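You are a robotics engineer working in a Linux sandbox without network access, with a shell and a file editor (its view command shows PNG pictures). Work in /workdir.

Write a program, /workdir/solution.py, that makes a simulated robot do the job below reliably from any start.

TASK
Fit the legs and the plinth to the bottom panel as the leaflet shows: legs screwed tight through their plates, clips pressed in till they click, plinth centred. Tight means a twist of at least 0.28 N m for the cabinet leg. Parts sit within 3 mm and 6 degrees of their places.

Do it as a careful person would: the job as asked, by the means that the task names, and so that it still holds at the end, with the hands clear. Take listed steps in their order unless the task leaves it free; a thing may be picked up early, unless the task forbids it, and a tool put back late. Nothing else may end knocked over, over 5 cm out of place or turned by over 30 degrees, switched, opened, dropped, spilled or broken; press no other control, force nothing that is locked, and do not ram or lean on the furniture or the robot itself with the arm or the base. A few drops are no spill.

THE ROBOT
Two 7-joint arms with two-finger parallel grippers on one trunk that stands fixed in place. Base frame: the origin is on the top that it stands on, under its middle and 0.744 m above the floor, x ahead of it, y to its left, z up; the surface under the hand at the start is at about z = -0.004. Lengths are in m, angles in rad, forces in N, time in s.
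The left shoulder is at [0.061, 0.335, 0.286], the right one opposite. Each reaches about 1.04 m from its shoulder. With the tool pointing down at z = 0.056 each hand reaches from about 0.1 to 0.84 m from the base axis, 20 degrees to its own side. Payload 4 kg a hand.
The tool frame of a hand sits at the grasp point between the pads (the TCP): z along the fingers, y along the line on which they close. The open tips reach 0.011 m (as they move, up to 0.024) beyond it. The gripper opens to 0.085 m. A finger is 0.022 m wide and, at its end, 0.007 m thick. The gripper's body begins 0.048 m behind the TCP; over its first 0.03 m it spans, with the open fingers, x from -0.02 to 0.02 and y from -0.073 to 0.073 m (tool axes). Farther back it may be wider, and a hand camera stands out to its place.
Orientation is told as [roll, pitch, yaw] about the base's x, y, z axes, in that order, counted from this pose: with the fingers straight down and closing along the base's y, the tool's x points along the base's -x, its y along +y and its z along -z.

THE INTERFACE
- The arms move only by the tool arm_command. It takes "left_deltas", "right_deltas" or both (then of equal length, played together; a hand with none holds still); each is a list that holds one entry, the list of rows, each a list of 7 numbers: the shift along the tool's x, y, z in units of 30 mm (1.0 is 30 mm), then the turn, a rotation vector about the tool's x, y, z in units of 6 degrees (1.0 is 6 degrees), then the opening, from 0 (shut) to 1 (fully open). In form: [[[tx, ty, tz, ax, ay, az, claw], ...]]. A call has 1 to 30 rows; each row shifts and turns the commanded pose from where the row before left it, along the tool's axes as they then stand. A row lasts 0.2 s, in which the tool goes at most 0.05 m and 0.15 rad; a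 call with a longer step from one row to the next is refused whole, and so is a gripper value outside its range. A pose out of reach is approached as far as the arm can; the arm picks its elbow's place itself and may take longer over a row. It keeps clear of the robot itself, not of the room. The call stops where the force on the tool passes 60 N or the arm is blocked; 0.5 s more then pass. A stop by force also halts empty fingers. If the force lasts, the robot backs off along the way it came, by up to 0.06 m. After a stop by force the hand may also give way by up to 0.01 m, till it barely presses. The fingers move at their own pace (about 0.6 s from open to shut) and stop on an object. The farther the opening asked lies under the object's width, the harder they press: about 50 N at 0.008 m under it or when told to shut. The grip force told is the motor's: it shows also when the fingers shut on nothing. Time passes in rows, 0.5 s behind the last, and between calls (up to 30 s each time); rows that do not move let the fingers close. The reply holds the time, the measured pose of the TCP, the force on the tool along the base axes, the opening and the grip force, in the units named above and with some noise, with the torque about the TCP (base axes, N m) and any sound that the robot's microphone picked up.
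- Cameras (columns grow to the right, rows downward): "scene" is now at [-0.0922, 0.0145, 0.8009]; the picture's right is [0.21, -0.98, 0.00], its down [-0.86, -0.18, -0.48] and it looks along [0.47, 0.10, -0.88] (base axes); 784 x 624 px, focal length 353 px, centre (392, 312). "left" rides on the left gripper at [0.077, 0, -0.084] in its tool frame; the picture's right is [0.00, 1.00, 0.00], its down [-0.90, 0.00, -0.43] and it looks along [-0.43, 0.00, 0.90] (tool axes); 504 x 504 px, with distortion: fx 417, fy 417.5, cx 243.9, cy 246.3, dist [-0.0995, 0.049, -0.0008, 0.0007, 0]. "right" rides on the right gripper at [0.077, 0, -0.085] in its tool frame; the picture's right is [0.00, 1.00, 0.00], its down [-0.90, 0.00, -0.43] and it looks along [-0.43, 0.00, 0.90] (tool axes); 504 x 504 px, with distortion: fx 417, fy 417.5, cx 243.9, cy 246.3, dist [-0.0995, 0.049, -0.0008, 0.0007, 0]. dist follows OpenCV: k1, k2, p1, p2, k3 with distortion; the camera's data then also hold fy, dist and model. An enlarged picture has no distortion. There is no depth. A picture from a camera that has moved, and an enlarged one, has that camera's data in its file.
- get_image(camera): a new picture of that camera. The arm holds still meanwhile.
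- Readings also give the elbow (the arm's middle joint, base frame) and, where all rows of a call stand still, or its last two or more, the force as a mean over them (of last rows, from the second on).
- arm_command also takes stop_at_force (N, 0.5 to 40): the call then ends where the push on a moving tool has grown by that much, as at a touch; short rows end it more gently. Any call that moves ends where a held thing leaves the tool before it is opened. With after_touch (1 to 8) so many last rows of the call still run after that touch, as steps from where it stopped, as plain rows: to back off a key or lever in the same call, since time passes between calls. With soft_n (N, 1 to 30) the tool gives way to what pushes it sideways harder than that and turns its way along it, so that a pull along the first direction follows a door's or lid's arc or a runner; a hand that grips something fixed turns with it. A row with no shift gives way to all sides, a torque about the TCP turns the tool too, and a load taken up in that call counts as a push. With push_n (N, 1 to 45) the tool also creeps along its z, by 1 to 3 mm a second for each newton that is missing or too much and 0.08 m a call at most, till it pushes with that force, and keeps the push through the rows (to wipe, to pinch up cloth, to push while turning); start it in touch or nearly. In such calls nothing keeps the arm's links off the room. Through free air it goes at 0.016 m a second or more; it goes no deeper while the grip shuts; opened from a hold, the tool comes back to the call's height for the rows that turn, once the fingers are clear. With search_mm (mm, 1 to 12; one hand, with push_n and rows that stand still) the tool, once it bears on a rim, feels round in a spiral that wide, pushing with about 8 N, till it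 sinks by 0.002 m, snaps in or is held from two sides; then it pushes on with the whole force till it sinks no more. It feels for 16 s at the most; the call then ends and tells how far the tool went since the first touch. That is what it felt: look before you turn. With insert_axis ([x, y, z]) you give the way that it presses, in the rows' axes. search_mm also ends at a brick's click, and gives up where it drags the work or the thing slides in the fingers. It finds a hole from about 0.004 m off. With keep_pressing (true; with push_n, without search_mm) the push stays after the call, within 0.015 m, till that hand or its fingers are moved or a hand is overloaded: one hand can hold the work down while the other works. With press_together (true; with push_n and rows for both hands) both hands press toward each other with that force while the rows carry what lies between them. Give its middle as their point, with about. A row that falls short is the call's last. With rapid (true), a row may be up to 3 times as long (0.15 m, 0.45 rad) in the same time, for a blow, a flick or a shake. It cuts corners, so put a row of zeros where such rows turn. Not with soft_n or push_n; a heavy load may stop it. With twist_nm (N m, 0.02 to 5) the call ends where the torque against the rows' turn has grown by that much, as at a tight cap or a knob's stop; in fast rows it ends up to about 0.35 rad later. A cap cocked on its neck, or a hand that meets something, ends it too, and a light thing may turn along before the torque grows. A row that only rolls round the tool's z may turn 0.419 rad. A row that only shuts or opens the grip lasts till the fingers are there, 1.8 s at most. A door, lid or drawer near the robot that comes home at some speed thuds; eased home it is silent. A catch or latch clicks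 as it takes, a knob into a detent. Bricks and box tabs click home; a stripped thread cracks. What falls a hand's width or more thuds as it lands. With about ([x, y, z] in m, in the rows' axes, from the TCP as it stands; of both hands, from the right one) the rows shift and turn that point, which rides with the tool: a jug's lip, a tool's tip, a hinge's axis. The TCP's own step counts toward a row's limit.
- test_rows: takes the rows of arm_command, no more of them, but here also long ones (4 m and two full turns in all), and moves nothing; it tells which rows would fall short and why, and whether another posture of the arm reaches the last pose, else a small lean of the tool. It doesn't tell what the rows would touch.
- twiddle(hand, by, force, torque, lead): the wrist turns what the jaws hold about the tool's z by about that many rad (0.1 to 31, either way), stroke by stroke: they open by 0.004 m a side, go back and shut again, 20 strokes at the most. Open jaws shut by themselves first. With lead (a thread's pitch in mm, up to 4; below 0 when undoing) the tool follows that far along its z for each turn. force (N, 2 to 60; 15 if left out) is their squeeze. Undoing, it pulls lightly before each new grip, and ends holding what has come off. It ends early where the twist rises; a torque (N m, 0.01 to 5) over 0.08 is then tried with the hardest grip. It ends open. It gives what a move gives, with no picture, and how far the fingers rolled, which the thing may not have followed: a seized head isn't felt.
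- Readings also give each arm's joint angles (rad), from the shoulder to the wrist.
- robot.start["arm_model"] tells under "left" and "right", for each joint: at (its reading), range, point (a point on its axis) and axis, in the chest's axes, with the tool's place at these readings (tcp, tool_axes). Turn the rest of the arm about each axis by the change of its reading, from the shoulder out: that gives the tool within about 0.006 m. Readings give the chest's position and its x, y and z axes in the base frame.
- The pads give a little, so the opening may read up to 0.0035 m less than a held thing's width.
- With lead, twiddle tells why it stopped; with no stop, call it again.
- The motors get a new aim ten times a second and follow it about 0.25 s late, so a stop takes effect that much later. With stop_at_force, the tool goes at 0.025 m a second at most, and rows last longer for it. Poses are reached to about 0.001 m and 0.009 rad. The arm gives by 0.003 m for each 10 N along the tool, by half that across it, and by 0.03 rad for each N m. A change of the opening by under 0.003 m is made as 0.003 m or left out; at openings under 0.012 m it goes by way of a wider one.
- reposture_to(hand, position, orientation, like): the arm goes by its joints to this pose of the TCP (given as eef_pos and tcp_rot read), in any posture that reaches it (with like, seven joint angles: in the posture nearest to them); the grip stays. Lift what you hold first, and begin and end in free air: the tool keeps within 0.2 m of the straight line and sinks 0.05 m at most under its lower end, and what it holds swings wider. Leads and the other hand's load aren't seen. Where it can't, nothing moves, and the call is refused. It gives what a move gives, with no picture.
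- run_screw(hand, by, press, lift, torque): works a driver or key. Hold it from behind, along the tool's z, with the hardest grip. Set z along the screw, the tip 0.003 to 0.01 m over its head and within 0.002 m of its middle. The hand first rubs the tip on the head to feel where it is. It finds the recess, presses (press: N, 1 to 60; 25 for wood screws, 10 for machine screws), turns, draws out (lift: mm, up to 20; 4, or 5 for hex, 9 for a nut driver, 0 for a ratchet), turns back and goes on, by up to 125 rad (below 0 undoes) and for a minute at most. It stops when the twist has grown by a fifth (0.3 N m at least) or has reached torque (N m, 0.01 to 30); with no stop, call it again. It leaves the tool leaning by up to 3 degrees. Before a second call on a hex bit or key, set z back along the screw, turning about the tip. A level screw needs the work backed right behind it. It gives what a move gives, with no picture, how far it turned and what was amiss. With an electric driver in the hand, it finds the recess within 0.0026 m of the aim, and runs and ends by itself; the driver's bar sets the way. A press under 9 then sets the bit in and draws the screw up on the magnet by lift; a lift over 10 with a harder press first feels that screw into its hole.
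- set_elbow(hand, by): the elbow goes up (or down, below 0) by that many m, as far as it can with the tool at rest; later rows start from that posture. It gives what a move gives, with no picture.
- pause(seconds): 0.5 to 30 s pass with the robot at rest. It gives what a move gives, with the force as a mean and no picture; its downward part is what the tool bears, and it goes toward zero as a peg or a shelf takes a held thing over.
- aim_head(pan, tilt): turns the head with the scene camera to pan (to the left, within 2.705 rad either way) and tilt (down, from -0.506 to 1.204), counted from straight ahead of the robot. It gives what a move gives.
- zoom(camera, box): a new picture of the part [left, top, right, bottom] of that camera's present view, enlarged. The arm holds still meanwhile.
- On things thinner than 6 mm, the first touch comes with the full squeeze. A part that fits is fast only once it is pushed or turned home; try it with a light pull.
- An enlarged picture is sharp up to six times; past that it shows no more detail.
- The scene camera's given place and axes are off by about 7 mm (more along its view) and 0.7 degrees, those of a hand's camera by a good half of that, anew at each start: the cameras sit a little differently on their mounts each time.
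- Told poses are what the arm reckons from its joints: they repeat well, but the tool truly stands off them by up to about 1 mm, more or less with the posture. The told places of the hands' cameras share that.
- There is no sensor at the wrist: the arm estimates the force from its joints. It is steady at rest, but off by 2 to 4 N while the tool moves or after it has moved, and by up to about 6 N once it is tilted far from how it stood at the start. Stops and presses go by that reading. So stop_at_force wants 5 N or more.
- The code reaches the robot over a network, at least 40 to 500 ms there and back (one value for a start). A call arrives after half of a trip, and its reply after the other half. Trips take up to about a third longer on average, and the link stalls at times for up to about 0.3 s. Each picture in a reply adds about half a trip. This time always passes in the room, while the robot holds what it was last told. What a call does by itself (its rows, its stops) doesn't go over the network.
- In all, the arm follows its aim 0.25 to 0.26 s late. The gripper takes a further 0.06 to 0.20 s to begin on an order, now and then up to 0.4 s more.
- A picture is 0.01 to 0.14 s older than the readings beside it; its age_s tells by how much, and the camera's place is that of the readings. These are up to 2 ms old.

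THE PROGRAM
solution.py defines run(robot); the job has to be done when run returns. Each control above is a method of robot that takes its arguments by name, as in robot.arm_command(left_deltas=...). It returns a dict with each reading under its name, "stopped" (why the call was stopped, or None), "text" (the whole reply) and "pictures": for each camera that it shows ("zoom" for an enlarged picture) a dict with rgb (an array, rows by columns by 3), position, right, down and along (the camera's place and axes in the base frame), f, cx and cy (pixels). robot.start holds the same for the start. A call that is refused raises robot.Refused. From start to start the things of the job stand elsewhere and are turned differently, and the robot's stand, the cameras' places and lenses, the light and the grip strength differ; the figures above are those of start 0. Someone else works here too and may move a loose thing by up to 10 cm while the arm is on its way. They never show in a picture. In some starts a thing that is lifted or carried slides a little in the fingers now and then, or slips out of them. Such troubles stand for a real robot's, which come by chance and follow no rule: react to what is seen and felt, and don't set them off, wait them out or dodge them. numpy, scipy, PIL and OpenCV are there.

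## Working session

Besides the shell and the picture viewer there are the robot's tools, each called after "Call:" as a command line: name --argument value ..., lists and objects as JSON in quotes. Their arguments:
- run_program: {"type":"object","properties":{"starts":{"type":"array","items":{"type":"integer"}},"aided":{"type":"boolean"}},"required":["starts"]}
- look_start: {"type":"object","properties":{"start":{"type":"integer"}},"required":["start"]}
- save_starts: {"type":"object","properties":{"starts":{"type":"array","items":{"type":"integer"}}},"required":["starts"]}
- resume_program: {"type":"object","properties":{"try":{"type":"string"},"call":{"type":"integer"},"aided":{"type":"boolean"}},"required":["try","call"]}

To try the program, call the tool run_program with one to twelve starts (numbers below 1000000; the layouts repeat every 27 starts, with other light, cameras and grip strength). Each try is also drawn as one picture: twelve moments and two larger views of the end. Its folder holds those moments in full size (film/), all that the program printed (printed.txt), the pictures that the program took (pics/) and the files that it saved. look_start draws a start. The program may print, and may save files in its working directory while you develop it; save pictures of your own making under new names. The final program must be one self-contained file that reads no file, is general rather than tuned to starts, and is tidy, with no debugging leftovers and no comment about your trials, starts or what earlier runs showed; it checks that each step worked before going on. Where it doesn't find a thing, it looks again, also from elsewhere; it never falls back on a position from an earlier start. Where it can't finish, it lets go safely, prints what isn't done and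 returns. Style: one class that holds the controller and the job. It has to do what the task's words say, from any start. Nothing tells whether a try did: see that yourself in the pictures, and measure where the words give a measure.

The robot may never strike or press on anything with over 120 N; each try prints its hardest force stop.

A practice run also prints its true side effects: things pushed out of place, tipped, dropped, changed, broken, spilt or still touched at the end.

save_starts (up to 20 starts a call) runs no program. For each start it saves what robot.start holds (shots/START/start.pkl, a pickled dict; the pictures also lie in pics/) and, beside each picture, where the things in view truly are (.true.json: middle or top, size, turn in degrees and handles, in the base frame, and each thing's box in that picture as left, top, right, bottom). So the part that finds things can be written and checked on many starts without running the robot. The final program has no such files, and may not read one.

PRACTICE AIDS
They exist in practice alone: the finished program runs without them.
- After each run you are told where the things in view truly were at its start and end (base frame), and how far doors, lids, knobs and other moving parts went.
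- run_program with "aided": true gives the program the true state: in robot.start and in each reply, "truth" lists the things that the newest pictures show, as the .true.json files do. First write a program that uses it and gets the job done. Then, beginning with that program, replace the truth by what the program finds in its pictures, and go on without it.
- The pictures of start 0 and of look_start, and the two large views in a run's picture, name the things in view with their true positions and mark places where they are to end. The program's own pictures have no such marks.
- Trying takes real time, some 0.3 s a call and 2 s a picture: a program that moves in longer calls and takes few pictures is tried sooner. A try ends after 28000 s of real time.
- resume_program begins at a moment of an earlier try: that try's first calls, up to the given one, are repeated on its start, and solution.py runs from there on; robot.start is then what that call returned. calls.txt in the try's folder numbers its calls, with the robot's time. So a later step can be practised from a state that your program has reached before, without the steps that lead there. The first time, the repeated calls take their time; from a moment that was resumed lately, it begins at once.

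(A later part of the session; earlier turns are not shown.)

```bash
cd /workdir && wc -l src/*.py && cat build.sh && cat src/n_job.py
```

```text
    72 src/a_geom.py
   127 src/b_shapes.py
   170 src/c_vision.py
   171 src/d_room.py
   107 src/e_arm.py
   288 src/f_find.py
   100 src/g_grasps.py
   392 src/m_robot.py
   828 src/n_job.py
  2255 total
#!/bin/bash
# usage: build.sh [extra dev files...]
cd /workdir; cat src/*.py "$@" > solution.py; python3 -m py_compile solution.py

    # ------------------------------------------------------------ what lies where

    def loose(self, kind):
        return [thing for thing in self.things if thing.kind == kind and thing.seat is None]

    def seated(self, kind):
        return [thing for thing in self.things if thing.kind == kind and thing.seat is not None]

    def free_seats(self, kind):
        taken = [place_of(thing.seat) for thing in self.seated(kind)]
        return np.array([seat for seat in SEATS[kind] if all(length(place_of(seat) - at) > 0.04 for at in taken)])

    def in_the_way(self):
        """The small parts that lie loose on the panel."""
        return [part for kind in RESTING for part in self.loose(kind) if part.tries < 4
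                and (np.abs(apply(inverse(self.panel.pose) @ part.pose, SHAPES[kind].skin)) < (0.155, 0.095, 1)).all(1).any()]

    def forget(self, thing):
        self.things = [other for other in self.things if other is not thing]

    def nearest_seat(self, kind, pose):
        """Where a part in that pose would stand in the nearest free seat, in the panel's frame."""
        seats = np.vstack(shift(PROUD[kind] * Z) @ self.free_seats(kind)[:, None] @ SAME_WAYS[kind])
        return min(seats, key=lambda seat: np.linalg.norm((self.panel.pose @ seat - pose) * [1, 1, 1, 100]))

    def move_panel(self, pose):
        self.panel.pose = pose
        for thing in self.things:
            if thing.seat is not None:
                thing.pose = pose @ thing.seat

    def take_stock(self):
        """Survey the bench: the big things, the height of everything else, and the small parts."""
        start = self.first["scene"]
        scans = list(self.survey(back_project(start, start.centre, 0), 0.62, 0.52))
        views = [view for scan in scans for view in scan]
        points = np.vstack([scan_points(scan, self.bench) for scan in scans])
        self.panel = find_board("panel", np.eye(4), views, points, self.bench, np.median(points[:, 2]) - 0.003, [])
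        self.things = [self.panel]
        self.panel.pose, self.top = face_panel(self.panel.pose, views), self.panel.pose[2, 3] - PANEL_THICKNESS
        for kind, tilts in (("plinth", [0]), ("plate holder", [0]), ("leg holder", [0, np.pi / 2])):
            thing = max((find_board(kind, lying, views, points, self.bench, self.top, self.things)
                         for lying in turn(X, tilts)), key=lambda thing: thing.merit)
            if thing.merit > 0.55:
                self.things.append(thing)
        self.things += [make_thing("rest", plinth.pose) for plinth in self.loose("plinth")]
        self.heights = height_map(points - self.top * Z, self.bench, self.things)
        for scan in scans:
            self.note_parts(scan)
        self.heights = height_map(points - self.top * Z, self.bench, self.things)

    def note_parts(self, views):
        """Add the small parts that a scan shows; of two in one place the better fit stays."""
        middles = cells_round(-9 * (X + Y), 9 * (X + Y))[1]
        depth, along = middles @ self.bench.way[:2], (middles - self.panel.pose[:2, 3]) @ self.bench.along[:2]
        outside = (depth < self.bench.front + 0.01) | (depth > self.bench.back - 0.02) | (np.abs(along) > 0.7)
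        known = [thing for thing in self.things if thing.kind not in RESTING or thing.merit > 0.75]
        maps = [prepared(view, self.bench, known) for view in views]
        for part in find_parts(maps, known, np.maximum(tall_only(self.heights), 0.01 * outside), self.top):
            if abs((middle(part) - middle(self.panel)) @ self.bench.along) > 0.56:
                part.merit *= 0.7
            if part.merit < 0.75 and any(length(middle(part) - spot) < 0.025 for spot in self.mirages):
                continue
            rivals = [thing for thing in self.things if thing.kind in RESTING and length(middle(thing) - middle(part)) < 0.028]
            if all(rival.merit < part.merit and rival.seat is None for rival in rivals):
                for rival in rivals:
                    self.forget(rival)
                self.things.append(part)
        if not any(thing and thing.kind == "plinth" for thing in (*self.things, *self.held.values())):
            self.things += [part for part in [find_plinth(maps, self.bench, self.top)] if part.share > 0.35]
        for kind in RESTING:
            for spare in sorted(self.loose(kind), key=lambda part: -part.merit)[len(self.free_seats(kind)):]:
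                if spare.merit < 0.7:
                    self.forget(spare)

    def without_others(self, views, thing):
        """The views, blind where the other parts hide the thing."""
        others = [other for other in self.things if other.kind in SEATS and other.merit > 0.75]
        others += [make_thing(held.kind, self.tool(hand) @ held.pose) for hand, held in self.held.items() if held]
        views = [SimpleNamespace(**{**vars(view), "blind": view.blind.copy()}) for view in views]
        edge = apply(thing.pose, SHAPES[thing.kind].edge[::3])
        for view, other in itertools.product(views, others):
            to_other, shape = inverse(other.pose), SHAPES[other.kind]
            if (length(middle(other) - middle(thing)) > 0.001
                    and crossed(shape.solids, apply(to_other, edge), place_of(to_other @ view.pose)).any()
                    and (thing.kind not in ("leg", "plinth") or middle(other)[2] > middle(thing)[2] - 0.015)):
                view.blind |= silhouette(view, shape, other.pose, 0.002)
        return views

    def inspect(self, part):
        """Look at a loose part from close by. If it is no longer there, look round and raise."""
        self.map_obstacles()
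        views = self.scan(middle(part), 0.38 if part.kind == "plinth" else 0.25)
        maps = [prepared(view, self.bench, self.things) for view in views]
        if part.kind == "plinth":
            seen = find_plinth(maps, self.bench, self.top)
        else:
            seen = polish(max(part_near((part.kind,), middle(part), maps, self.top, 6), fit_part(part.kind, part.pose, maps),
                              key=lambda thing: thing.merit), maps)
        log('seen', seen.kind, show(seen.pose), '%.2f %.2f' % (seen.share, seen.merit), 'moved', (middle(seen) - middle(part)) * 1e3)
        if seen.share < 0.35 or seen.merit < 0.5:
            self.forget(part)
            self.mirages.append(middle(part))
            self.note_parts(self.scan(middle(part), 0.42))
            raise RuntimeError(f"the {part.kind} is not where it was")
        pose = rolled_level(seen.pose) if part.kind == "leg" else seen.pose
        sunk = self.top - 0.002 - apply(pose, SHAPES[part.kind].corners)[:, 2].min()
        part.pose, part.merit = shift(max(sunk, 0) * Z) @ pose, max(seen.merit, 0.8)
        around = cells_round(middle(part) - 0.1, middle(part) + 0.1)[0]
        self.heights[around] = tall_only(self.heights)[around]
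        seat = self.nearest_seat(part.kind, pose)
        off = inverse(self.panel.pose @ seat) @ pose
        if length(place_of(off)) < 0.004 and length(turn_of(off)) < 0.15:
            part.seat, part.pose = seat, self.panel.pose @ seat
        for other in self.loose(part.kind):
            if other is not part and length(middle(other) - middle(part)) < 0.018:
                self.forget(other)
        self.note_parts(views)

    def search(self, kind):
        """Go over the bench again, from lower down, till a part of that kind turns up."""
        self.map_obstacles()
        self.mirages = []
        for views in self.survey(middle(self.panel), 0.66, 0.42):
            self.note_parts(views)
            if any(part.merit > 0.7 for part in self.loose(kind)):
                return
        if not self.loose(kind):
            raise RuntimeError(f"no further {kind} is to be seen")

    def locate_panel(self, views, slack):
        """Measure anew where the panel lies; returns whether it was found near its last place."""
        guess = self.panel.pose
        pose, self.panel.share = fit_pose(SHAPES["panel"], guess, self.without_others(views, self.panel),
                                          (6, 5, 4, 3, 2, 1.2, 0.8, 0.8), slack_in(guess, *slack))
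        log('panel', show(inverse(guess) @ pose), '%.2f' % self.panel.share)
        if self.panel.share > PANEL_SHARE:
            self.move_panel(pose)
        return self.panel.share > PANEL_SHARE

    def view_panel(self):
        """Scan the panel and measure where it lies, seeking it from higher up if it has been moved."""
        for _ in range(2):
            self.map_obstacles()
            views = self.scan(middle(self.panel) + 0.03 * Z, 0.36)
            if self.locate_panel(views, LEVEL):
                self.top = self.panel.pose[2, 3] - PANEL_THICKNESS
                return views
            views = self.scan(middle(self.panel), 0.55)
            found = find_board("panel", np.eye(4), views, scan_points(views, self.bench), self.bench, self.top, [])
            self.move_panel(max(found.pose @ turn(Z, [0, np.pi]), key=lambda pose: pose[:3, 0] @ self.panel.pose[:3, 0]))
        raise RuntimeError("the panel is not to be seen")

    def review(self, kind):
        """See that the parts of a kind stand in their seats; any that does not counts as loose again."""
        views = self.view_panel()
        for part in self.seated(kind):
            seen = refit(kind, part.pose, SHOVES, self.without_others(views, part), SLIDING)
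            off = inverse(part.pose) @ seen.pose
            log('review', kind, show(off), '%.2f' % seen.share)
            if not part.fast and (seen.share < 0.25 or length(place_of(off)[int(kind == "plinth"):]) > 0.005):
                part.seat = None
            elif kind == "plinth":
                pose, share = fit_ends(seen.pose, self.without_others(views, part))
                log('ends', show(inverse(part.pose) @ pose), '%.2f' % share)
                if share < 0.4:
                    raise RuntimeError("the ends of the plinth are not to be seen")
                part.pose, part.seat = pose, inverse(self.panel.pose) @ pose
        if len(self.free_seats(kind)):
            raise RuntimeError(f"a {kind} is not in its seat")
        self.reviewed.add(kind)

    # ------------------------------------------------------------ planning grasps

    def grasp_costs(self, hand, poses, grasps, allowed=True, play=0.007, margin=0.004):
        """For each part pose (..., 4, 4) and each grasp: its cost, and the posture that hovers over it."""
        tools = poses[..., None, :, :] @ grasps.pose
        costs, postures = np.full(tools.shape[:-2], np.inf), np.zeros(tools.shape[:-2] + (7,))
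        gap = np.full(costs.shape, -1.0)
        near = length(place_of(tools, -0.31 * Z) - self.arm[hand].points[1])
        fine = allowed & (tools[..., 2, 2] < -0.3) & (np.abs(tools[..., 2, 1]) < 0.53) & (near < 0.74) & (near > 0.23)
        for width in np.unique(grasps.width):
            some, balls = fine & (grasps.width == width), gripping_balls(width, play)
            balls[:, 3] += margin * (balls[:, 3] > 0.01)
            if some.any():
                gap[some] = self.hand_gap(balls, tools[some])
            some &= gap > 0
            if some.any():
                gap[some] = np.minimum(gap[some], self.hand_gap(balls[balls[:, 3] > 0.015], lifted(tools[some], HOVER)))
        fine = gap > 0
        if fine.any():
            postures[fine], costs[fine] = self.best_posture(hand, np.stack([lifted(tools[fine], HOVER), tools[fine]], 1))
        return costs + 250 * (0.005 - gap).clip(0) + 2 * np.abs(tools[..., 2, 1]), postures

    def grasp_table(self, kind, poses, allowed, play):
        """The least cost, over the part's ways round, by pose, hand and grasp."""
        poses = poses[:, None] @ SAME_WAYS[kind]
        return np.stack([self.grasp_costs(hand, poses, GRASPS[kind], allowed, play)[0].min(1) for hand in HANDS], 1)

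    def bench_spots(self, step):
        """Places on the bench before the robot, well inside its edges."""
        spots = grid(0.7, 1.0, 0, step=step) + 0.4 * X
        depth = spots @ self.bench.way
        return spots[(depth > self.bench.front + 0.14) & (depth < self.bench.back - 0.12) & (length(spots) > 0.17)]

    def staging_poses(self, part, lying):
        """Poses in which the part, lying that way up, could be laid down on free places of the bench."""
        spots = self.bench_spots(0.02)
        spots = spots[(np.abs((spots - middle(self.panel)) @ self.bench.along) < 0.47) & (spots[:, 0] > 0.08)]
        room = np.minimum(self.field[cell_of(spots)][:, 0] * 1e-3, self.field[cell_of(spots)][:, 12] * 6e-4)
        reach = np.array([(np.abs(length(spots - arm.points[0] * [1, 1, 0]) - 0.48) - 0.1).clip(0) for arm in self.arm.values()])
        chosen = []
        for strain in (reach.max(0), reach.max(0), reach[0], reach[1]):
            score = room.clip(0, 0.1) - 0.3 * strain - 0.02 * length(spots - place_of(self.panel.pose)) - (room < 0.055)
            for spot in chosen:
                score -= length(spots - spot) < 0.12
            chosen.append(spots[score.argmax()])
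        shape = SHAPES[part.kind]
        lying = shift(-place_of(lying, middle_of(shape))) @ lying
        lying = shift((self.top - apply(lying, shape.corners)[:, 2].min()) * Z) @ lying
        return np.array([shift(spot) @ turn(Z, yaw) @ lying for spot in chosen for yaw in np.arange(12) * np.pi / 6])

    def entries(self, kind):
        """The poses in which a part can be put in, and their added costs: a clip also goes in when it leans a little."""
        leans = np.array([0, 0.055, -0.055] if kind == "clip" else [0])
        seats = self.panel.pose @ self.free_seats(kind)
        return np.vstack(seats[:, None] @ turn(X, leans)), np.tile(40 * np.abs(leans), len(seats))

    def seating_costs(self, kind):
        """By hand and grasp, the cost of putting a part straight into a free seat."""
        poses, extra = self.entries(kind)
        return (self.grasp_table(kind, poses, GRASPS[kind].final, 0.003) + extra[:, None, None]).min(0)

    def look_ahead(self, part):
        """What it costs to seat the part, with new grips on the way: from each hand's grasps, and from where it may be laid."""
        stages = part.home[None] if part.kind == "plinth" else self.staging_poses(part, RESTING[part.kind][0])
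        grasps, held = GRASPS[part.kind], self.seating_costs(part.kind)
        handling = self.grasp_table(part.kind, stages, True, 0.007)
        for _ in range(3):
            laid = (handling + held + grasps.cost).min((1, 2)) + 4
            passed = (passing_table(part.kind) + (held + grasps.cost)[::-1, None]).min(2)
< truncated lines 257-537 >
...self.held[hand].pose
        self.go(hand, posture)
        self.see_held(hand)
        slide = self.held[hand].pose @ inverse(before)
        if length(place_of(slide)) > 0.003 or length(turn_of(slide)) > 0.07:
            raise RuntimeError(f"the {self.held[hand].kind} has slid in the fingers")

    def insert(self, plan):
        """Lower the held part into its seat. Where it meets the rim, lift it and try a little aside."""
        hand, held, seat = plan.hand, self.held[plan.hand], inverse(self.panel.pose) @ plan.goal
        self.arrive(hand, plan.over)
        views = [self.look(hand)]
        if held.kind == "plinth":
            self.glide(hand, shift(0.03 * self.panel.pose[:3, 1] + 0.03 * Z) @ self.tool(hand))
        else:
            self.line(hand, shift((DEPTH[held.kind] + 0.022) * Z) @ plan.goal @ plan.grasp, 0.005, stop_at_force=8)
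        if not self.locate_panel([*views, self.look(hand)], FLOATING) and not held.waited:
            held.waited = True
            raise RuntimeError("the panel is not where it was")
        clicks, over = self.clicks, shift((DEPTH[held.kind] + 0.005) * Z)
        for miss in MISSES[held.kind]:
            goal = self.panel.pose @ seat @ miss @ inverse(held.pose)
            if held.kind == "plinth":
                self.glide(hand, shift((self.tool(hand) - goal)[2, 3] * Z) @ goal)
            self.glide(hand, over @ goal, 0.015)
            self.glide(hand, over @ goal)
            bias = self.force(hand)
            self.line(hand, shift((PROUD[held.kind] - 0.006) * Z) @ goal, 0.0015, stop_at_force=7)
            log('SHORT', (place_of(self.tool(hand)) - place_of(goal)) * 1e3)
            self.see_held(hand)
            off = inverse(self.panel.pose @ seat) @ self.tool(hand) @ held.pose
            log('off', show(off))
            if -0.007 < off[2, 3] < PROUD[held.kind] + 0.4 * DEPTH[held.kind] and off[2, 2] > np.cos(0.08):
                if held.kind == "clip":
                    self.push_home(hand, bias, clicks)
                self.release(hand)
                held.seat, held.tries = self.nearest_seat(held.kind, self.panel.pose @ seat), 0
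                held.fast = held.kind == "clip" and self.clicks > clicks
                self.move_panel(self.panel.pose)
                return
            self.glide(hand, shift((over[2, 3] - off[2, 3]) * Z) @ self.tool(hand), 0.01)
            self.see_held(hand)
        held.final, self.panel.share = held.kind == "plinth", 0
        raise RuntimeError(f"the {held.kind} does not go in")

    def set_down(self, plan):
        self.arrive(plan.hand, plan.over)
        goal = plan.goal @ inverse(self.held[plan.hand].pose)
        if not self.line(plan.hand, shift(0.03 * Z) @ goal, 0.005, stop_at_force=8):
            self.line(plan.hand, shift(-0.002 * Z) @ goal, 0.003, stop_at_force=6)
        self.release(plan.hand)

    def hand_over(self, plan):
        """Pass the held part, in the air, to the other hand."""
        taker, giver = plan.hand, other_hand(plan.hand)
        self.arrive(giver, plan.offer)
        self.hover(plan, alone=False)
        self.see_held(giver)
        held, back = self.held[giver], shift(-HOVER * Z)
        goal = self.tool(giver) @ held.pose @ plan.settled
        self.glide(taker, goal @ shift(-0.035 * Z))
        try:
            self.line(taker, goal, 0.004, stop_at_force=7)
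            log('short of the part', show(inverse(goal) @ self.tool(taker)))
            if length(place_of(goal) - place_of(self.tool(taker))) > 0.004:
                raise RuntimeError("the hands did not meet")
            self.take_hold(plan)
        except RuntimeError:
            self.grip(taker, plan.width + 2 * plan.play)
            self.glide(taker, self.tool(taker) @ back, 0.02)
            raise
        self.grip(giver, self.gap(giver) + 0.012)
        self.note_held(held, plan)
        self.glide(giver, self.tool(giver) @ back, 0.02)

    def release(self, hand):
        self.grip(hand, self.gap(hand) + 0.007)
        held, self.held[hand] = self.held[hand], None
        if held:
            held.pose = self.tool(hand) @ held.pose
            self.things.append(held)
        self.glide(hand, lifted(self.tool(hand), HOVER), 0.02)

    def deliver(self, hand):
        """Take the held part one move nearer to a seat: into it, on to the bench or into the other hand."""
        held = self.held[hand]
        self.see_held(hand)
        self.map_obstacles()
        unseen, due = 20 * (held.share < HELD_SHARE), held.kind == self.undone()[0]
        poses, extra = self.entries(held.kind)
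        seating = self.plan_placing(hand, poses, extra + (unseen if held.final and due else np.inf))
        if seating.cost < 5:
            return self.insert(seating)
        held.ahead = held.ahead or self.look_ahead(held)
        laying = self.plan_placing(hand, held.ahead.stages, held.ahead.laid.clip(0, 50) + 50 * (held.kind == "plinth"))
        if laying.cost == np.inf:
            laying = self.plan_unloading(hand, 30 - 3 * min(self.mishaps, 7))
        passing = due and self.plan_passing(hand, min(seating.cost, laying.cost) - unseen)
        log('deliver', seating.cost, laying.cost, passing and passing.cost)
        if passing and passing.cost < min(seating.cost, laying.cost) + 1.5:
            return self.hand_over(passing)
        if min(seating.cost, laying.cost) == np.inf:
            raise RuntimeError(f"no way on with the {held.kind}")
        return self.insert(seating) if seating.cost < laying.cost else self.set_down(laying)

    def reach_with_both(self, *plans):
        """Lower each hand's open fingers round a seated part."""
        first, second = plans
        self.make_room(second.hand, self.moving_balls(first.hand, first.over[None], self.load_balls(first.hand)))
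        self.hover(first)
        self.hover(second, alone=False)
        for plan in reversed(plans):
            self.reach_for(plan.part, plan)

    def shift_panel(self):
        """Push the panel a little away from the robot by two legs, with slack fingers that cannot undo them."""
        self.panel.tries += 1
        move = self.plan_panel_shift()
        if move is None:
            return
        holds = self.plan_sliding(move)
        self.reach_with_both(*holds)
        ways = {}
        for hold in holds:
            self.grip(hold.hand, hold.width + 0.003)
            start = self.tool(hold.hand)
            ways[hold.hand] = partway(start, shift(0.002 * unit(place_of(move @ start - start))) @ move @ start, 14)
        if not self.follow(ways, stop_at_force=20):
            self.move_panel(move @ self.panel.pose)
        self.panel.share = 0
        for hand in HANDS:
            self.release(hand)
        self.view_panel()

    # ------------------------------------------------------------ making fast

    def tighten(self, leg):
        """Screw the leg in, stroke by stroke, while the other hand keeps the panel from turning."""
        stroke, hold = self.plan_tightening(leg)
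        hand = stroke.hand
        self.reach_with_both(stroke, hold)
        self.take_hold(hold)
        start, stops = self.tool(hand), 0

        def rolled():
            return -turn_of(self.tool(hand) @ inverse(start))[2]

        def about_leg(tool, angle, lead=0.0):
            return tool @ inverse(stroke.grasp) @ shift(-lead * angle * Z) @ turn(Z, -angle) @ stroke.grasp

        def roll_to(angle, pace, lead, **options):
            steps = np.linspace(0, angle - rolled(), int(abs(angle - rolled()) / pace) + 2)[1:]
            return self.follow({hand: [about_leg(self.tool(hand), step, lead) for step in steps]}, **options)

        while stops < (2 if leg.turned > THREAD_TURN - 1.5 else 4):
            if leg.turned > THREAD_TURN + 12:
                leg.turned = THREAD_TURN
                raise RuntimeError("the leg does not get tight")
            roll_to(-stroke.arc, 0.14, 0)
            if length(place_of(about_leg(start, -stroke.arc) - self.tool(hand))) > 0.0015:
                self.glide(hand, about_leg(start, -stroke.arc))
            self.take_hold(stroke)
            pace = 0.025 if stops else 0.05 if leg.turned + 2 * stroke.arc > THREAD_TURN - 1.5 else 0.14
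            before = rolled()
            stopped = roll_to(stroke.arc, pace, 0.0006, twist_nm=TIGHT)
            leg.turned += rolled() - before
            stops = (stops + 1 if rolled() - before < 0.5 else 1) if stopped else 0
            log('stroke', leg.turned, stops, (place_of(self.tool(hand)) - place_of(start)) * 1e3, self.force(hand), self.force(hold.hand))
            if stopped and "torque" not in stopped:
                raise RuntimeError(stopped)
            self.grip(hand, stroke.width + 2 * stroke.play)
        leg.seat, leg.fast = shift((SEATS["leg"][0] - leg.seat)[2, 3] * Z) @ leg.seat, True
        roll_to(0, 0.14, 0)
        self.glide(hand, lifted(self.tool(hand), HOVER))
        self.release(hold.hand)
        self.view_panel()

    def push_home(self, hand, bias, clicks):
        """Press straight down, harder and harder, till there is a further click or the full force is reached."""
        for _ in range(14):
            force = self.force(hand) - bias
            if self.clicks > clicks or force[2] > FULL_PUSH:
                return
            step = 0.0003 * force * [1, 1, 0] - min(0.0035, 0.0004 * (FULL_PUSH + 3 - force[2])) * Z
            if self.follow({hand: shift([step / 2, step]) @ self.tool(hand)}):
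                return

    def press(self, clip):
        """Press the clip home with the tips of the shut fingers. One that bears the full force twice is home already."""
        plan = self.plan_touch(clip, PRESSES, 0)
        hand, clicks = plan.hand, self.clicks
        self.hover(plan)
        self.reach_for(clip, plan)
        bias = self.force(hand)
        self.line(hand, shift(-0.007 * Z) @ self.tool(hand), 0.0015, stop_at_force=6)
        self.push_home(hand, bias, clicks)
        clip.pressed += (self.force(hand) - bias)[2] > FULL_PUSH - 3
        clip.fast = self.clicks > clicks or clip.pressed > 1
        self.glide(hand, shift(HOVER * Z) @ self.tool(hand), 0.02)
        if not clip.fast:
            self.reviewed.discard("clip")
            raise RuntimeError("the clip did not click")

    def centre(self, plinth):
        """Slide the plinth along in its clips, unless it is centred."""
        plinth.fast = abs(plinth.seat[0, 3]) < min(0.0007 + 0.0003 * plinth.tries, 0.0025)
        if plinth.fast:
            return
        plan = self.plan_touch(plinth, GRASPS["plinth"], 0.005)
        self.hover(plan)
        self.reach_for(plinth, plan)
        self.reviewed.discard("plinth")
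        self.take_hold(plan)
        along = shift(-plinth.seat[0, 3] * self.panel.pose[:3, 0])
        self.glide(plan.hand, shift(0.003 * Z) @ along @ self.tool(plan.hand), 0.002)
        plinth.seat = shift(-plinth.seat[0, 3] * X) @ plinth.seat
        self.line(plan.hand, shift(-0.006 * Z) @ self.tool(plan.hand), 0.0015, stop_at_force=7)
        self.release(plan.hand)

    # ------------------------------------------------------------ the whole job

    def begin(self):
        if self.bench is None:
            for hand in HANDS:
                self.calibrate(hand)
            self.find_wall()
        for hand in HANDS:
            self.glide(hand, shift(max(0.36 - self.tool(hand)[2, 3], 0) * Z) @ self.tool(hand))
        self.take_stock()
        self.view_panel()
        self.panel.home = self.panel.pose
        self.reviewed.add("panel")

    def undone(self):
        """The kinds of parts, in the leaflet's order, that are not all fast yet."""
        return [kind for kind, seats in SEATS.items() if sum(part.fast for part in self.seated(kind)) < len(seats)]

    def advance(self, kind):
        """Do the next thing that the leaflet's step for that kind still needs."""
        if "panel" not in self.reviewed:
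            self.begin()
        elif any(self.held.values()):
            self.deliver("left" if self.held["left"] else "right")
        elif kind == "clip" and self.panel.tries < 6 and self.clip_strain(self.panel.pose) > CRAMPED + 2 * self.mishaps:
            self.shift_panel()
        elif len(self.free_seats(kind)):
            self.pick(kind)
        elif kind not in self.reviewed:
            self.review(kind)
        else:
            part = min((part for part in self.seated(kind) if not part.fast), key=lambda part: part.tries)
            part.tries += 1
            if kind == "plate":
                part.fast = True
            else:
                {"leg": self.tighten, "clip": self.press, "plinth": self.centre}[kind](part)

    def recover(self):
        """After a mishap: note what has slipped out, lift the hands, and find the panel if it is in doubt."""
        for hand, held in self.held.items():
            low = self.tool(hand)[2, 3] < self.top + 0.11
            if held:
                self.grip(hand, 0)
            if held and self.gap(hand) < 0.004:
                held.pose, held.tries, self.held[hand] = self.tool(hand) @ held.pose, -9, None
                held.pose = shift((self.top + 0.015 - middle(held)[2]) * Z) @ held.pose
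                self.things.append(held)
            if low and self.held[hand]:
                self.glide(hand, shift(0.05 * Z) @ self.tool(hand), 0.02)
            elif low:
                self.release(hand)
        if "panel" in self.reviewed and self.panel.share < PANEL_SHARE:
            self.view_panel()

    def stand_clear(self):
        """Lay down what is still held and take both hands away from the work."""
        self.map_obstacles()
        for hand in HANDS:
            if self.held[hand]:
                plan = self.plan_unloading(hand)
                if plan.cost < np.inf:
                    self.travel(hand, plan.over)
                self.line(hand, shift((self.top - self.tool(hand)[2, 3]) * Z) @ self.tool(hand), 0.004, stop_at_force=6)
                self.release(hand)
            self.make_room(hand, np.array([[[*middle(self.panel), 0.08]]]))

    def work(self):
        most, idle, troubled = 0, 0, False
        while self.undone() and idle < 30:
            try:
                if troubled:
                    self.recover()
                checkpoint(self, self.undone()[0])
                troubled = False
                self.advance(self.undone()[0])
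            except RuntimeError as error:
                print(f"Trying again: {error}")
                self.mishaps, troubled = self.mishaps + 1, True
            done = sum(1 + thing.fast for thing in self.things if thing.seat is not None)
            most, idle, self.mishaps = (done, 0, 0) if done > most else (most, idle + 1, self.mishaps)
        try:
            self.recover()
            self.stand_clear()
        except RuntimeError as error:
            print(f"The hands could not be cleared: {error}")
        print("Not done: " + ", ".join(self.undone()) if self.undone() else "All parts are fitted.")
```

```bash
cd /workdir && sed -n 256,538p src/n_job.py
```

```text
                turned = askew(grasps, vector)
                costs, over = self.grasp_costs(hand, part.pose @ ways, turned, onward[h] < limit, play)
                costs += grasps.cost + self.effort(hand, over) + extra + onward[h]
                i, g = np.unravel_index(costs.argmin(), costs.shape)
                if costs[i, g] < limit:
                    limit = costs[i, g]
                    best = SimpleNamespace(hand=hand, grasp=turned.pose[g], settled=grasps.pose[g], width=grasps.width[g],
                                           final=grasps.final[g], same=ways[i], play=play, over=over[i, g])
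                    best.note = (hand, '%.1f of %.1f' % (limit - onward[h, g], limit), 'w%.0f' % (grasps.width[g] * 1e3), vector, show(grasps.pose[g] @ FINGERS_DOWN))  # DEV
            return best

        plan = cheapest(self.seating_costs(part.kind), 5)
        if plan is None:
            part.ahead = self.look_ahead(part)
            plan = cheapest(part.ahead.held, np.inf)
        if plan is None:
            raise RuntimeError(f"no way to take the {part.kind} to a seat")
        log('pick plan', *plan.note)
        return plan

    def plan_placing(self, hand, poses, extra):
        """Of the poses, each with its extra cost, the one that the held part is best brought to."""
        held, ways = self.held[hand], SAME_WAYS[self.held[hand].kind]
        grasp = SimpleNamespace(pose=inverse(held.pose)[None], width=np.array([self.gap(hand)]))
        costs, over = self.grasp_costs(hand, poses[:, None] @ ways, grasp, True, 0.003, 0.001)
        costs = (costs + self.effort(hand, over))[..., 0] + np.reshape(extra, (-1, 1))
        k, i = np.unravel_index(costs.argmin(), costs.shape)
        return SimpleNamespace(cost=costs[k, i], hand=hand, goal=poses[k] @ ways[i], over=over[k, i, 0], grasp=grasp.pose[0])

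    def plan_unloading(self, hand, extra=0):
        """A way to put the held part on the bench just as it lies in the fingers."""
        held = self.held[hand]
        return self.plan_placing(hand, shift(0.008 * Z) @ self.staging_poses(held, FINGERS_DOWN @ held.pose), extra)

    def plan_meeting(self, giver, grasp, width):
        """The postures in which the hands best meet in the air, for the other to take the held part by that grasp."""
        held, taker = self.held[giver], other_hand(giver)
        given, shoulders = inverse(held.pose), [self.arm[hand].points[0] * [1, 1, 0] for hand in (giver, taker)]
        across = unit(given[:3, 2] - grasp[:3, 2])
        aside = unit(np.cross(across, given[:3, 2] + 0.01 * given[:3, 0]))
        level = np.eye(4)
        level[:3, :3] = across, aside, np.cross(across, aside)
        spots = self.bench_spots(0.08)
        spots = spots[np.argsort(length(spots - 0.38 * X))[:20]]
        spots = np.vstack([spots + (self.top + height) * Z for height in (0.14, 0.22, 0.32)])
        yaw, pitch, roll = block((0, 0.6, -0.6), (0, 0.5, -0.5), (0, 0.6, -0.6, 1.2, -1.2)).T
        turns = turn(Z, heading(shoulders[1] - shoulders[0]) + yaw) @ turn(Y, pitch) @ turn(X, roll) @ level
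        poses = (shift(spots)[:, None] @ turns @ shift(-place_of(grasp))).reshape(-1, 4, 4)
        costs, postures = 3 * poses[:, 2, 3], []
        stops = shift(np.outer([0, HOVER], -Z))
        for hand, path, balls in ((giver, given @ stops, self.load_balls(giver)), (taker, grasp @ stops[::-1], hand_balls(0.085))):
            over, cost = self.best_posture(hand, poses[:, None] @ path)
            costs += cost + self.effort(hand, over) + np.where(self.hand_gap(balls, poses @ path[0]) > 0.035, 0, np.inf)
            postures.append(over)
        for k in np.argsort(costs)[:min(np.isfinite(costs).sum(), 30)]:
            ours = self.moving_balls(giver, postures[0][k][None], self.load_balls(giver))
            theirs = self.moving_balls(taker, postures[1][k][None], gripping_balls(width, 0.007))
            if ball_gap(ours, theirs[0])[0] > 0.024:
                return SimpleNamespace(cost=costs[k], hand=taker, settled=grasp, width=width, play=0.007,
                                       offer=postures[0][k], over=postures[1][k])
        return None

    def plan_passing(self, giver, limit):
        """The best hand-over of the held part, if there is one that costs less than the limit."""
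        held, grasps = self.held[giver], GRASPS[self.held[giver].kind]
        costs = (passing_costs(held.kind, inverse(held.pose), self.gap(giver)) + grasps.cost + self.doubt()
                 + held.ahead.held[HANDS.index(other_hand(giver))])
        takers, options = SAME_WAYS[held.kind][:, None] @ grasps.pose, []
        while costs.min() < limit and len(options) < 2:
            i, g = np.unravel_index(costs.argmin(), costs.shape)
            plan = self.plan_meeting(giver, takers[i, g], grasps.width[g])
            if plan:
                plan.cost, plan.final = plan.cost + costs[i, g], grasps.final[g]
                options.append(plan)
            costs[(takers[..., :3, :3] * takers[i, g, :3, :3]).sum((2, 3)) > 2.6] = np.inf
        return min(options, key=lambda option: option.cost, default=None)

    def find_holds(self, part, grasps, play, move=np.eye(4)):
        """The ways, easiest first, to put a hand to a seated part, which is then to stay or be pushed by that move."""
        self.map_obstacles(part)
        ways, holds = SAME_WAYS[part.kind], []
        jaws = (part.pose @ ways[:, None] @ grasps.pose)[..., :3, 1]
        aslant = length(np.cross(jaws, unit(place_of(move @ part.pose - part.pose))))
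        for hand in HANDS:
            costs, over = self.grasp_costs(hand, np.array([part.pose, move @ part.pose])[:, None] @ ways, grasps, True, play)
            costs = costs.mean(0) + grasps.cost + self.effort(hand, over[0]) + 12 * aslant
            holds += [SimpleNamespace(cost=costs[i, g], hand=hand, part=part, grasp=grasps.pose[g], width=grasps.width[g],
                                      same=ways[i], play=play, over=over[0, i, g]) for i, g in np.argwhere(costs < np.inf)]
        self.map_obstacles()
        return sorted(holds, key=lambda hold: hold.cost)

    def plan_touch(self, part, grasps, play):
        holds = self.find_holds(part, grasps, play)
        if not holds:
            raise RuntimeError(f"the {part.kind} is out of reach")
        return holds[0]

    def holding_balls(self, holds):
        """For each of one hand's holds, the balls that the arm fills while it hovers and while it holds."""
        balls = hand_balls(holds[0].width + 2 * holds[0].play)
        balls = self.moving_balls(holds[0].hand, np.array([hold.over for hold in holds]), balls[balls[:, 3] > 0.01])
        return np.concatenate([balls, balls - [0, 0, HOVER, 0]], 1)

    def clip_strain(self, panel):
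        """With the panel in that pose, what it costs to reach the worst of the clips' free seats."""
        now, count = self.panel.pose, len(self.free_seats("clip"))
        if not count:
            return 0
        self.move_panel(panel)
        self.map_obstacles()
        poses, extra = self.entries("clip")
        costs = self.grasp_table("clip", poses, GRASPS["clip"].final, 0.003).min((1, 2)) + extra
        self.move_panel(now)
        return costs.reshape(count, -1).min(1).max()

    def plan_panel_shift(self):
        """A short slide of the panel over free bench that gives more room at the clips' seats, if there is one."""
        now, shape = self.panel.pose, SHAPES["panel"]
        least, best = self.clip_strain(now) - 0.5, None
        steps = grid(0.0451, 0.0451, 0.0451, step=0.005)
        ways = np.array([now @ shift(share * steps * [1, 1, 0]) @ turn(Z, 5 * share * steps[:, 2]) for share in (0, 0.5, 1)])
        self.map_obstacles(self.panel, *(thing for thing in self.things if thing.seat is not None))
        gaps = self.field[..., 0][cell_of(apply(ways, shape.edge[shape.edge[:, 2] < -0.015][::2]))]
        strayed = inverse(self.panel.home) @ ways[2]
        free = (gaps >= gaps[0].clip(0, 12)).all((0, 2)) & (length(place_of(strayed)) < 0.0451) & (strayed[:, 0, 0] > 0.95)
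        columns = np.array([arm.points[0, :2] for arm in self.arm.values()] + [MAST_BALLS[0, :2]])
        room = length(apply(ways[2], place_of(self.free_seats("clip")))[..., None, :2] - columns).min((1, 2))
        for k in np.flatnonzero(free)[np.argsort((0.2 * length(steps) - room.clip(0, 0.17))[free])[:40]]:
            strain = self.clip_strain(ways[2, k]) + 20 * length(steps[k])
            if strain < least:
                least, best = strain, ways[2, k] @ inverse(now)
        log('shift', least, best is not None and show(inverse(now) @ best @ now))
        return best

    def plan_sliding(self, move):
        """Both hands' holds on two of the legs, clear of each other, for sliding the panel by that move."""
        holds = [hold for leg in self.seated("leg") for hold in self.find_holds(leg, LEG_HOLDS, 0.007, move)]
        lefts, rights = ([hold for hold in holds if hold.hand == hand] for hand in HANDS)
        options = []
        if lefts and rights:
            balls, costs = self.holding_balls(rights), np.array([hold.cost for hold in rights])
            for left in sorted(lefts, key=lambda hold: hold.cost)[::len(lefts) // 60 + 1]:
                total = left.cost + costs + crowding(ball_gap(balls, self.holding_balls([left])[0]))
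                options.append((total.min(), left, rights[total.argmin()]))
        cost, *pair = min(options, key=lambda option: option[0], default=(np.inf,))
        if cost == np.inf:
            raise RuntimeError("no way to slide the panel with both hands")
        log('slide %.1f' % cost, length(middle(pair[0].part) - middle(pair[1].part)))
        return pair

    def plan_tightening(self, leg):
        """One hand's strokes about the leg, and the other's hold on another leg, clear of each other."""
        holds = [hold for other in self.seated("leg") if other is not leg for hold in self.find_holds(other, LEG_HOLDS, 0.007)]
        ways, balls, options = SAME_WAYS["leg"], hand_balls(TWISTS.width[0] + 0.014), []
        self.map_obstacles(leg)
        for hand, arc in itertools.product(HANDS, (1.2, 0.8, 0.45)):
            helps = [hold for hold in holds if hold.hand != hand]
            if not helps:
                continue
            helper = self.holding_balls(helps)
            middles = (leg.pose @ ways[:, None] @ TWISTS.pose).reshape(-1, 4, 4)
            swings = leg.pose @ turn(Z, arc * np.array([0, 0.5, 1, 0.5, 0, -0.5, -1])) @ inverse(leg.pose)
            paths = np.concatenate([lifted(middles, HOVER)[:, None], swings @ middles[:, None]], 1)
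            over, costs = self.best_posture(hand, paths)
            gaps = self.hand_gap(balls, paths.reshape(-1, 4, 4)).reshape(len(paths), -1).min(1)
            costs += np.where(gaps > 0.008, 0, np.inf) + np.tile(TWISTS.cost, len(ways)) + 1.5 / arc + self.effort(hand, over)
            for k in np.argsort(costs)[:min(np.isfinite(costs).sum(), 40)]:
                if options and costs[k] > min(option[0] for option in options):
                    break
                postures = solve_posture(self.arm[hand], np.repeat(paths[k], 3, 0), np.tile([-0.3, 0, 0.3], len(paths[k])))[0]
                swept = np.vstack([*link_balls(forward(self.arm[hand], np.vstack([postures, over[k]]))[0]),
                                   *carried_balls(balls[balls[:, 3] > 0.01], paths[k])])
                total = np.array([hold.cost for hold in helps]) + crowding(ball_gap(helper, swept))
                i, g = divmod(k, len(TWISTS.cost))
                stroke = SimpleNamespace(hand=hand, part=leg, grasp=TWISTS.pose[g], width=TWISTS.width[g], same=ways[i],
                                         play=0.007, over=over[k], arc=arc)
                options.append((costs[k] + total.min(), stroke, helps[total.argmin()]))
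        self.map_obstacles()
        cost, stroke, hold = min(options, key=lambda option: option[0], default=(np.inf, None, None))
        if cost == np.inf:
            raise RuntimeError("no way to hold the panel and turn the leg")
        log('twist %.1f' % cost, stroke.hand, stroke.arc, show(stroke.grasp @ FINGERS_DOWN), 'hold', show(hold.grasp @ FINGERS_DOWN), length(middle(hold.part) - middle(leg)))
        return stroke, hold

    # ------------------------------------------------------------ picking and placing

    def look_at(self, hand, kind, pose):
        """A close view of a part from a hand's camera."""
        corners = apply(pose, SHAPES[kind].corners)
        return self.look(hand, np.vstack(corners + 0.006 * np.vstack([np.eye(3), -np.eye(3)])[:, None]))

    def hover(self, plan, alone=True):
        """Open the fingers as far as the plan says and bring them over their goal."""
        self.grip(plan.hand, plan.width + 2 * plan.play)
        self.go(plan.hand, plan.over, alone)

    def reach_for(self, part, plan):
        """From the hover, see that the part is still there and lower the open fingers round it."""
        hand, seen, views = plan.hand, make_thing(part.kind, part.pose @ plan.same, share=0), []
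        for height in (0.035, 0):
            least = max(0.3 - 0.03 * min(self.mishaps, 4), 0.62 * seen.share)
            views += self.without_others([self.look_at(hand, part.kind, seen.pose)], part)
            seen = refit(part.kind, seen.pose, SHOVES, views, SLIDING)
            log('before grasp', show(inverse(part.pose @ plan.same) @ seen.pose), '%.2f' % seen.share)
            if seen.share < least:
                self.panel.share *= part.seat is None
                raise RuntimeError(f"the {part.kind} has been moved")
            if height:
                self.glide(hand, lifted(seen.pose @ plan.grasp, height))
        goal = seen.pose @ plan.grasp
        if self.line(hand, goal, 0.004, stop_at_force=9) and length(place_of(goal) - place_of(self.tool(hand))) > 0.004:
            raise RuntimeError(f"the fingers met something beside the {part.kind}")

    def take_hold(self, plan):
        self.grip(plan.hand, 0)
        if abs(self.gap(plan.hand) - plan.width) > 0.005:
            raise RuntimeError("the fingers did not close on the part")

    def note_held(self, part, plan):
        part.pose, part.grasp, part.final = inverse(plan.settled), plan.settled, plan.final
        part.share, part.waited = 1.0, False
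        self.held = {plan.hand: part, other_hand(plan.hand): None}

    def pick(self, kind):
        """Pick up a loose part of the kind, or one that is in the way, by a grasp from which it can reach a seat."""
        if not self.loose(kind):
            self.search(kind)
        part = max(self.in_the_way() or self.loose(kind), key=lambda part: min(part.merit, 0.8) - 0.1 * part.tries
                   - 0.05 * length(middle(part) - middle(self.panel)))
        part.tries = max(part.tries, 0) + 1
        self.inspect(part)
        if part.seat is not None:
            return
        plan = self.plan_pick(part)
        self.map_obstacles()
        self.hover(plan)
        self.reach_for(part, plan)
        self.take_hold(plan)
        self.forget(part)
        skin, up = apply(part.pose, SHAPES[kind].skin), 0.08 * Z
        self.note_held(part, plan)
        for leg in self.seated("leg"):
            away = min((skin - middle(leg)) * [1, 1, 0], key=length)
            if length(away) < 0.024:
                self.glide(plan.hand, shift(0.01 * unit(away) + 0.012 * Z) @ self.tool(plan.hand), 0.005)
        self.glide(plan.hand, shift(up) @ self.tool(plan.hand), 0.02)

    def see_held(self, hand):
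        """Measure how the part lies in the fingers; it may have slid, swivelled or rolled between the pads."""
        held, tool = self.held[hand], self.tool(hand)
        if self.gap(hand) < 0.004:
            raise RuntimeError(f"the {held.kind} has slipped out")
        part = make_thing(held.kind, tool @ shift(-place_of(held.pose @ held.grasp) * Y) @ held.pose)
        views = self.without_others([self.look_at(hand, held.kind, part.pose)], part)
        nudges = tool @ SLIPS @ inverse(tool)
        if held.kind == "plate":
            nudges = np.vstack([nudges, part.pose @ SPINS @ inverse(part.pose)])
        maps = [prepared(view, self.bench, [*self.things, part]) for view in views if held.kind != "plinth"]
        seen = refit(held.kind, part.pose, nudges, views, NEARLY, maps)
        if seen.share < min(0.7, held.share - 0.04):
            wide = refit(held.kind, part.pose, tool @ SLIDES @ inverse(tool), views, NEARLY, maps)
            seen = wide if wide.merit > seen.merit + 0.03 else seen
        log('in hand', show(inverse(part.pose) @ seen.pose), '%.2f' % seen.share)
        held.pose, held.share = inverse(tool) @ seen.pose if seen.share > HELD_SHARE else held.pose, seen.share

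    def arrive(self, hand, posture):
        """Carry the held part to a posture and see that it still lies in the fingers as it did."""
        before = self.held[hand].pose
        self.go(hand, posture)
        self.see_held(hand)
        slide = self.held[hand].pose @ inverse(before)
        if length(place_of(slide)) > 0.003 or length(turn_of(slide)) > 0.07:
            raise RuntimeError(f"the {self.held[hand].kind} has slid in the fingers")

    def insert(self, plan):
        """Lower the held part into its seat. Where it meets the rim, lift it and try a little aside."""
        hand, held, seat = plan.hand, self.held[plan.hand], inverse(self.panel.pose) @ plan.goal
        self.arrive(hand, plan.over)
        views = [self.look(hand)]
        if held.kind == "plinth":
            self.glide(hand, shift(0.03 * self.panel.pose[:3, 1] + 0.03 * Z) @ self.tool(hand))
        else:
            self.line(hand, shift((DEPTH[held.kind] + 0.022) * Z) @ plan.goal @ plan.grasp, 0.005, stop_at_force=8)
```

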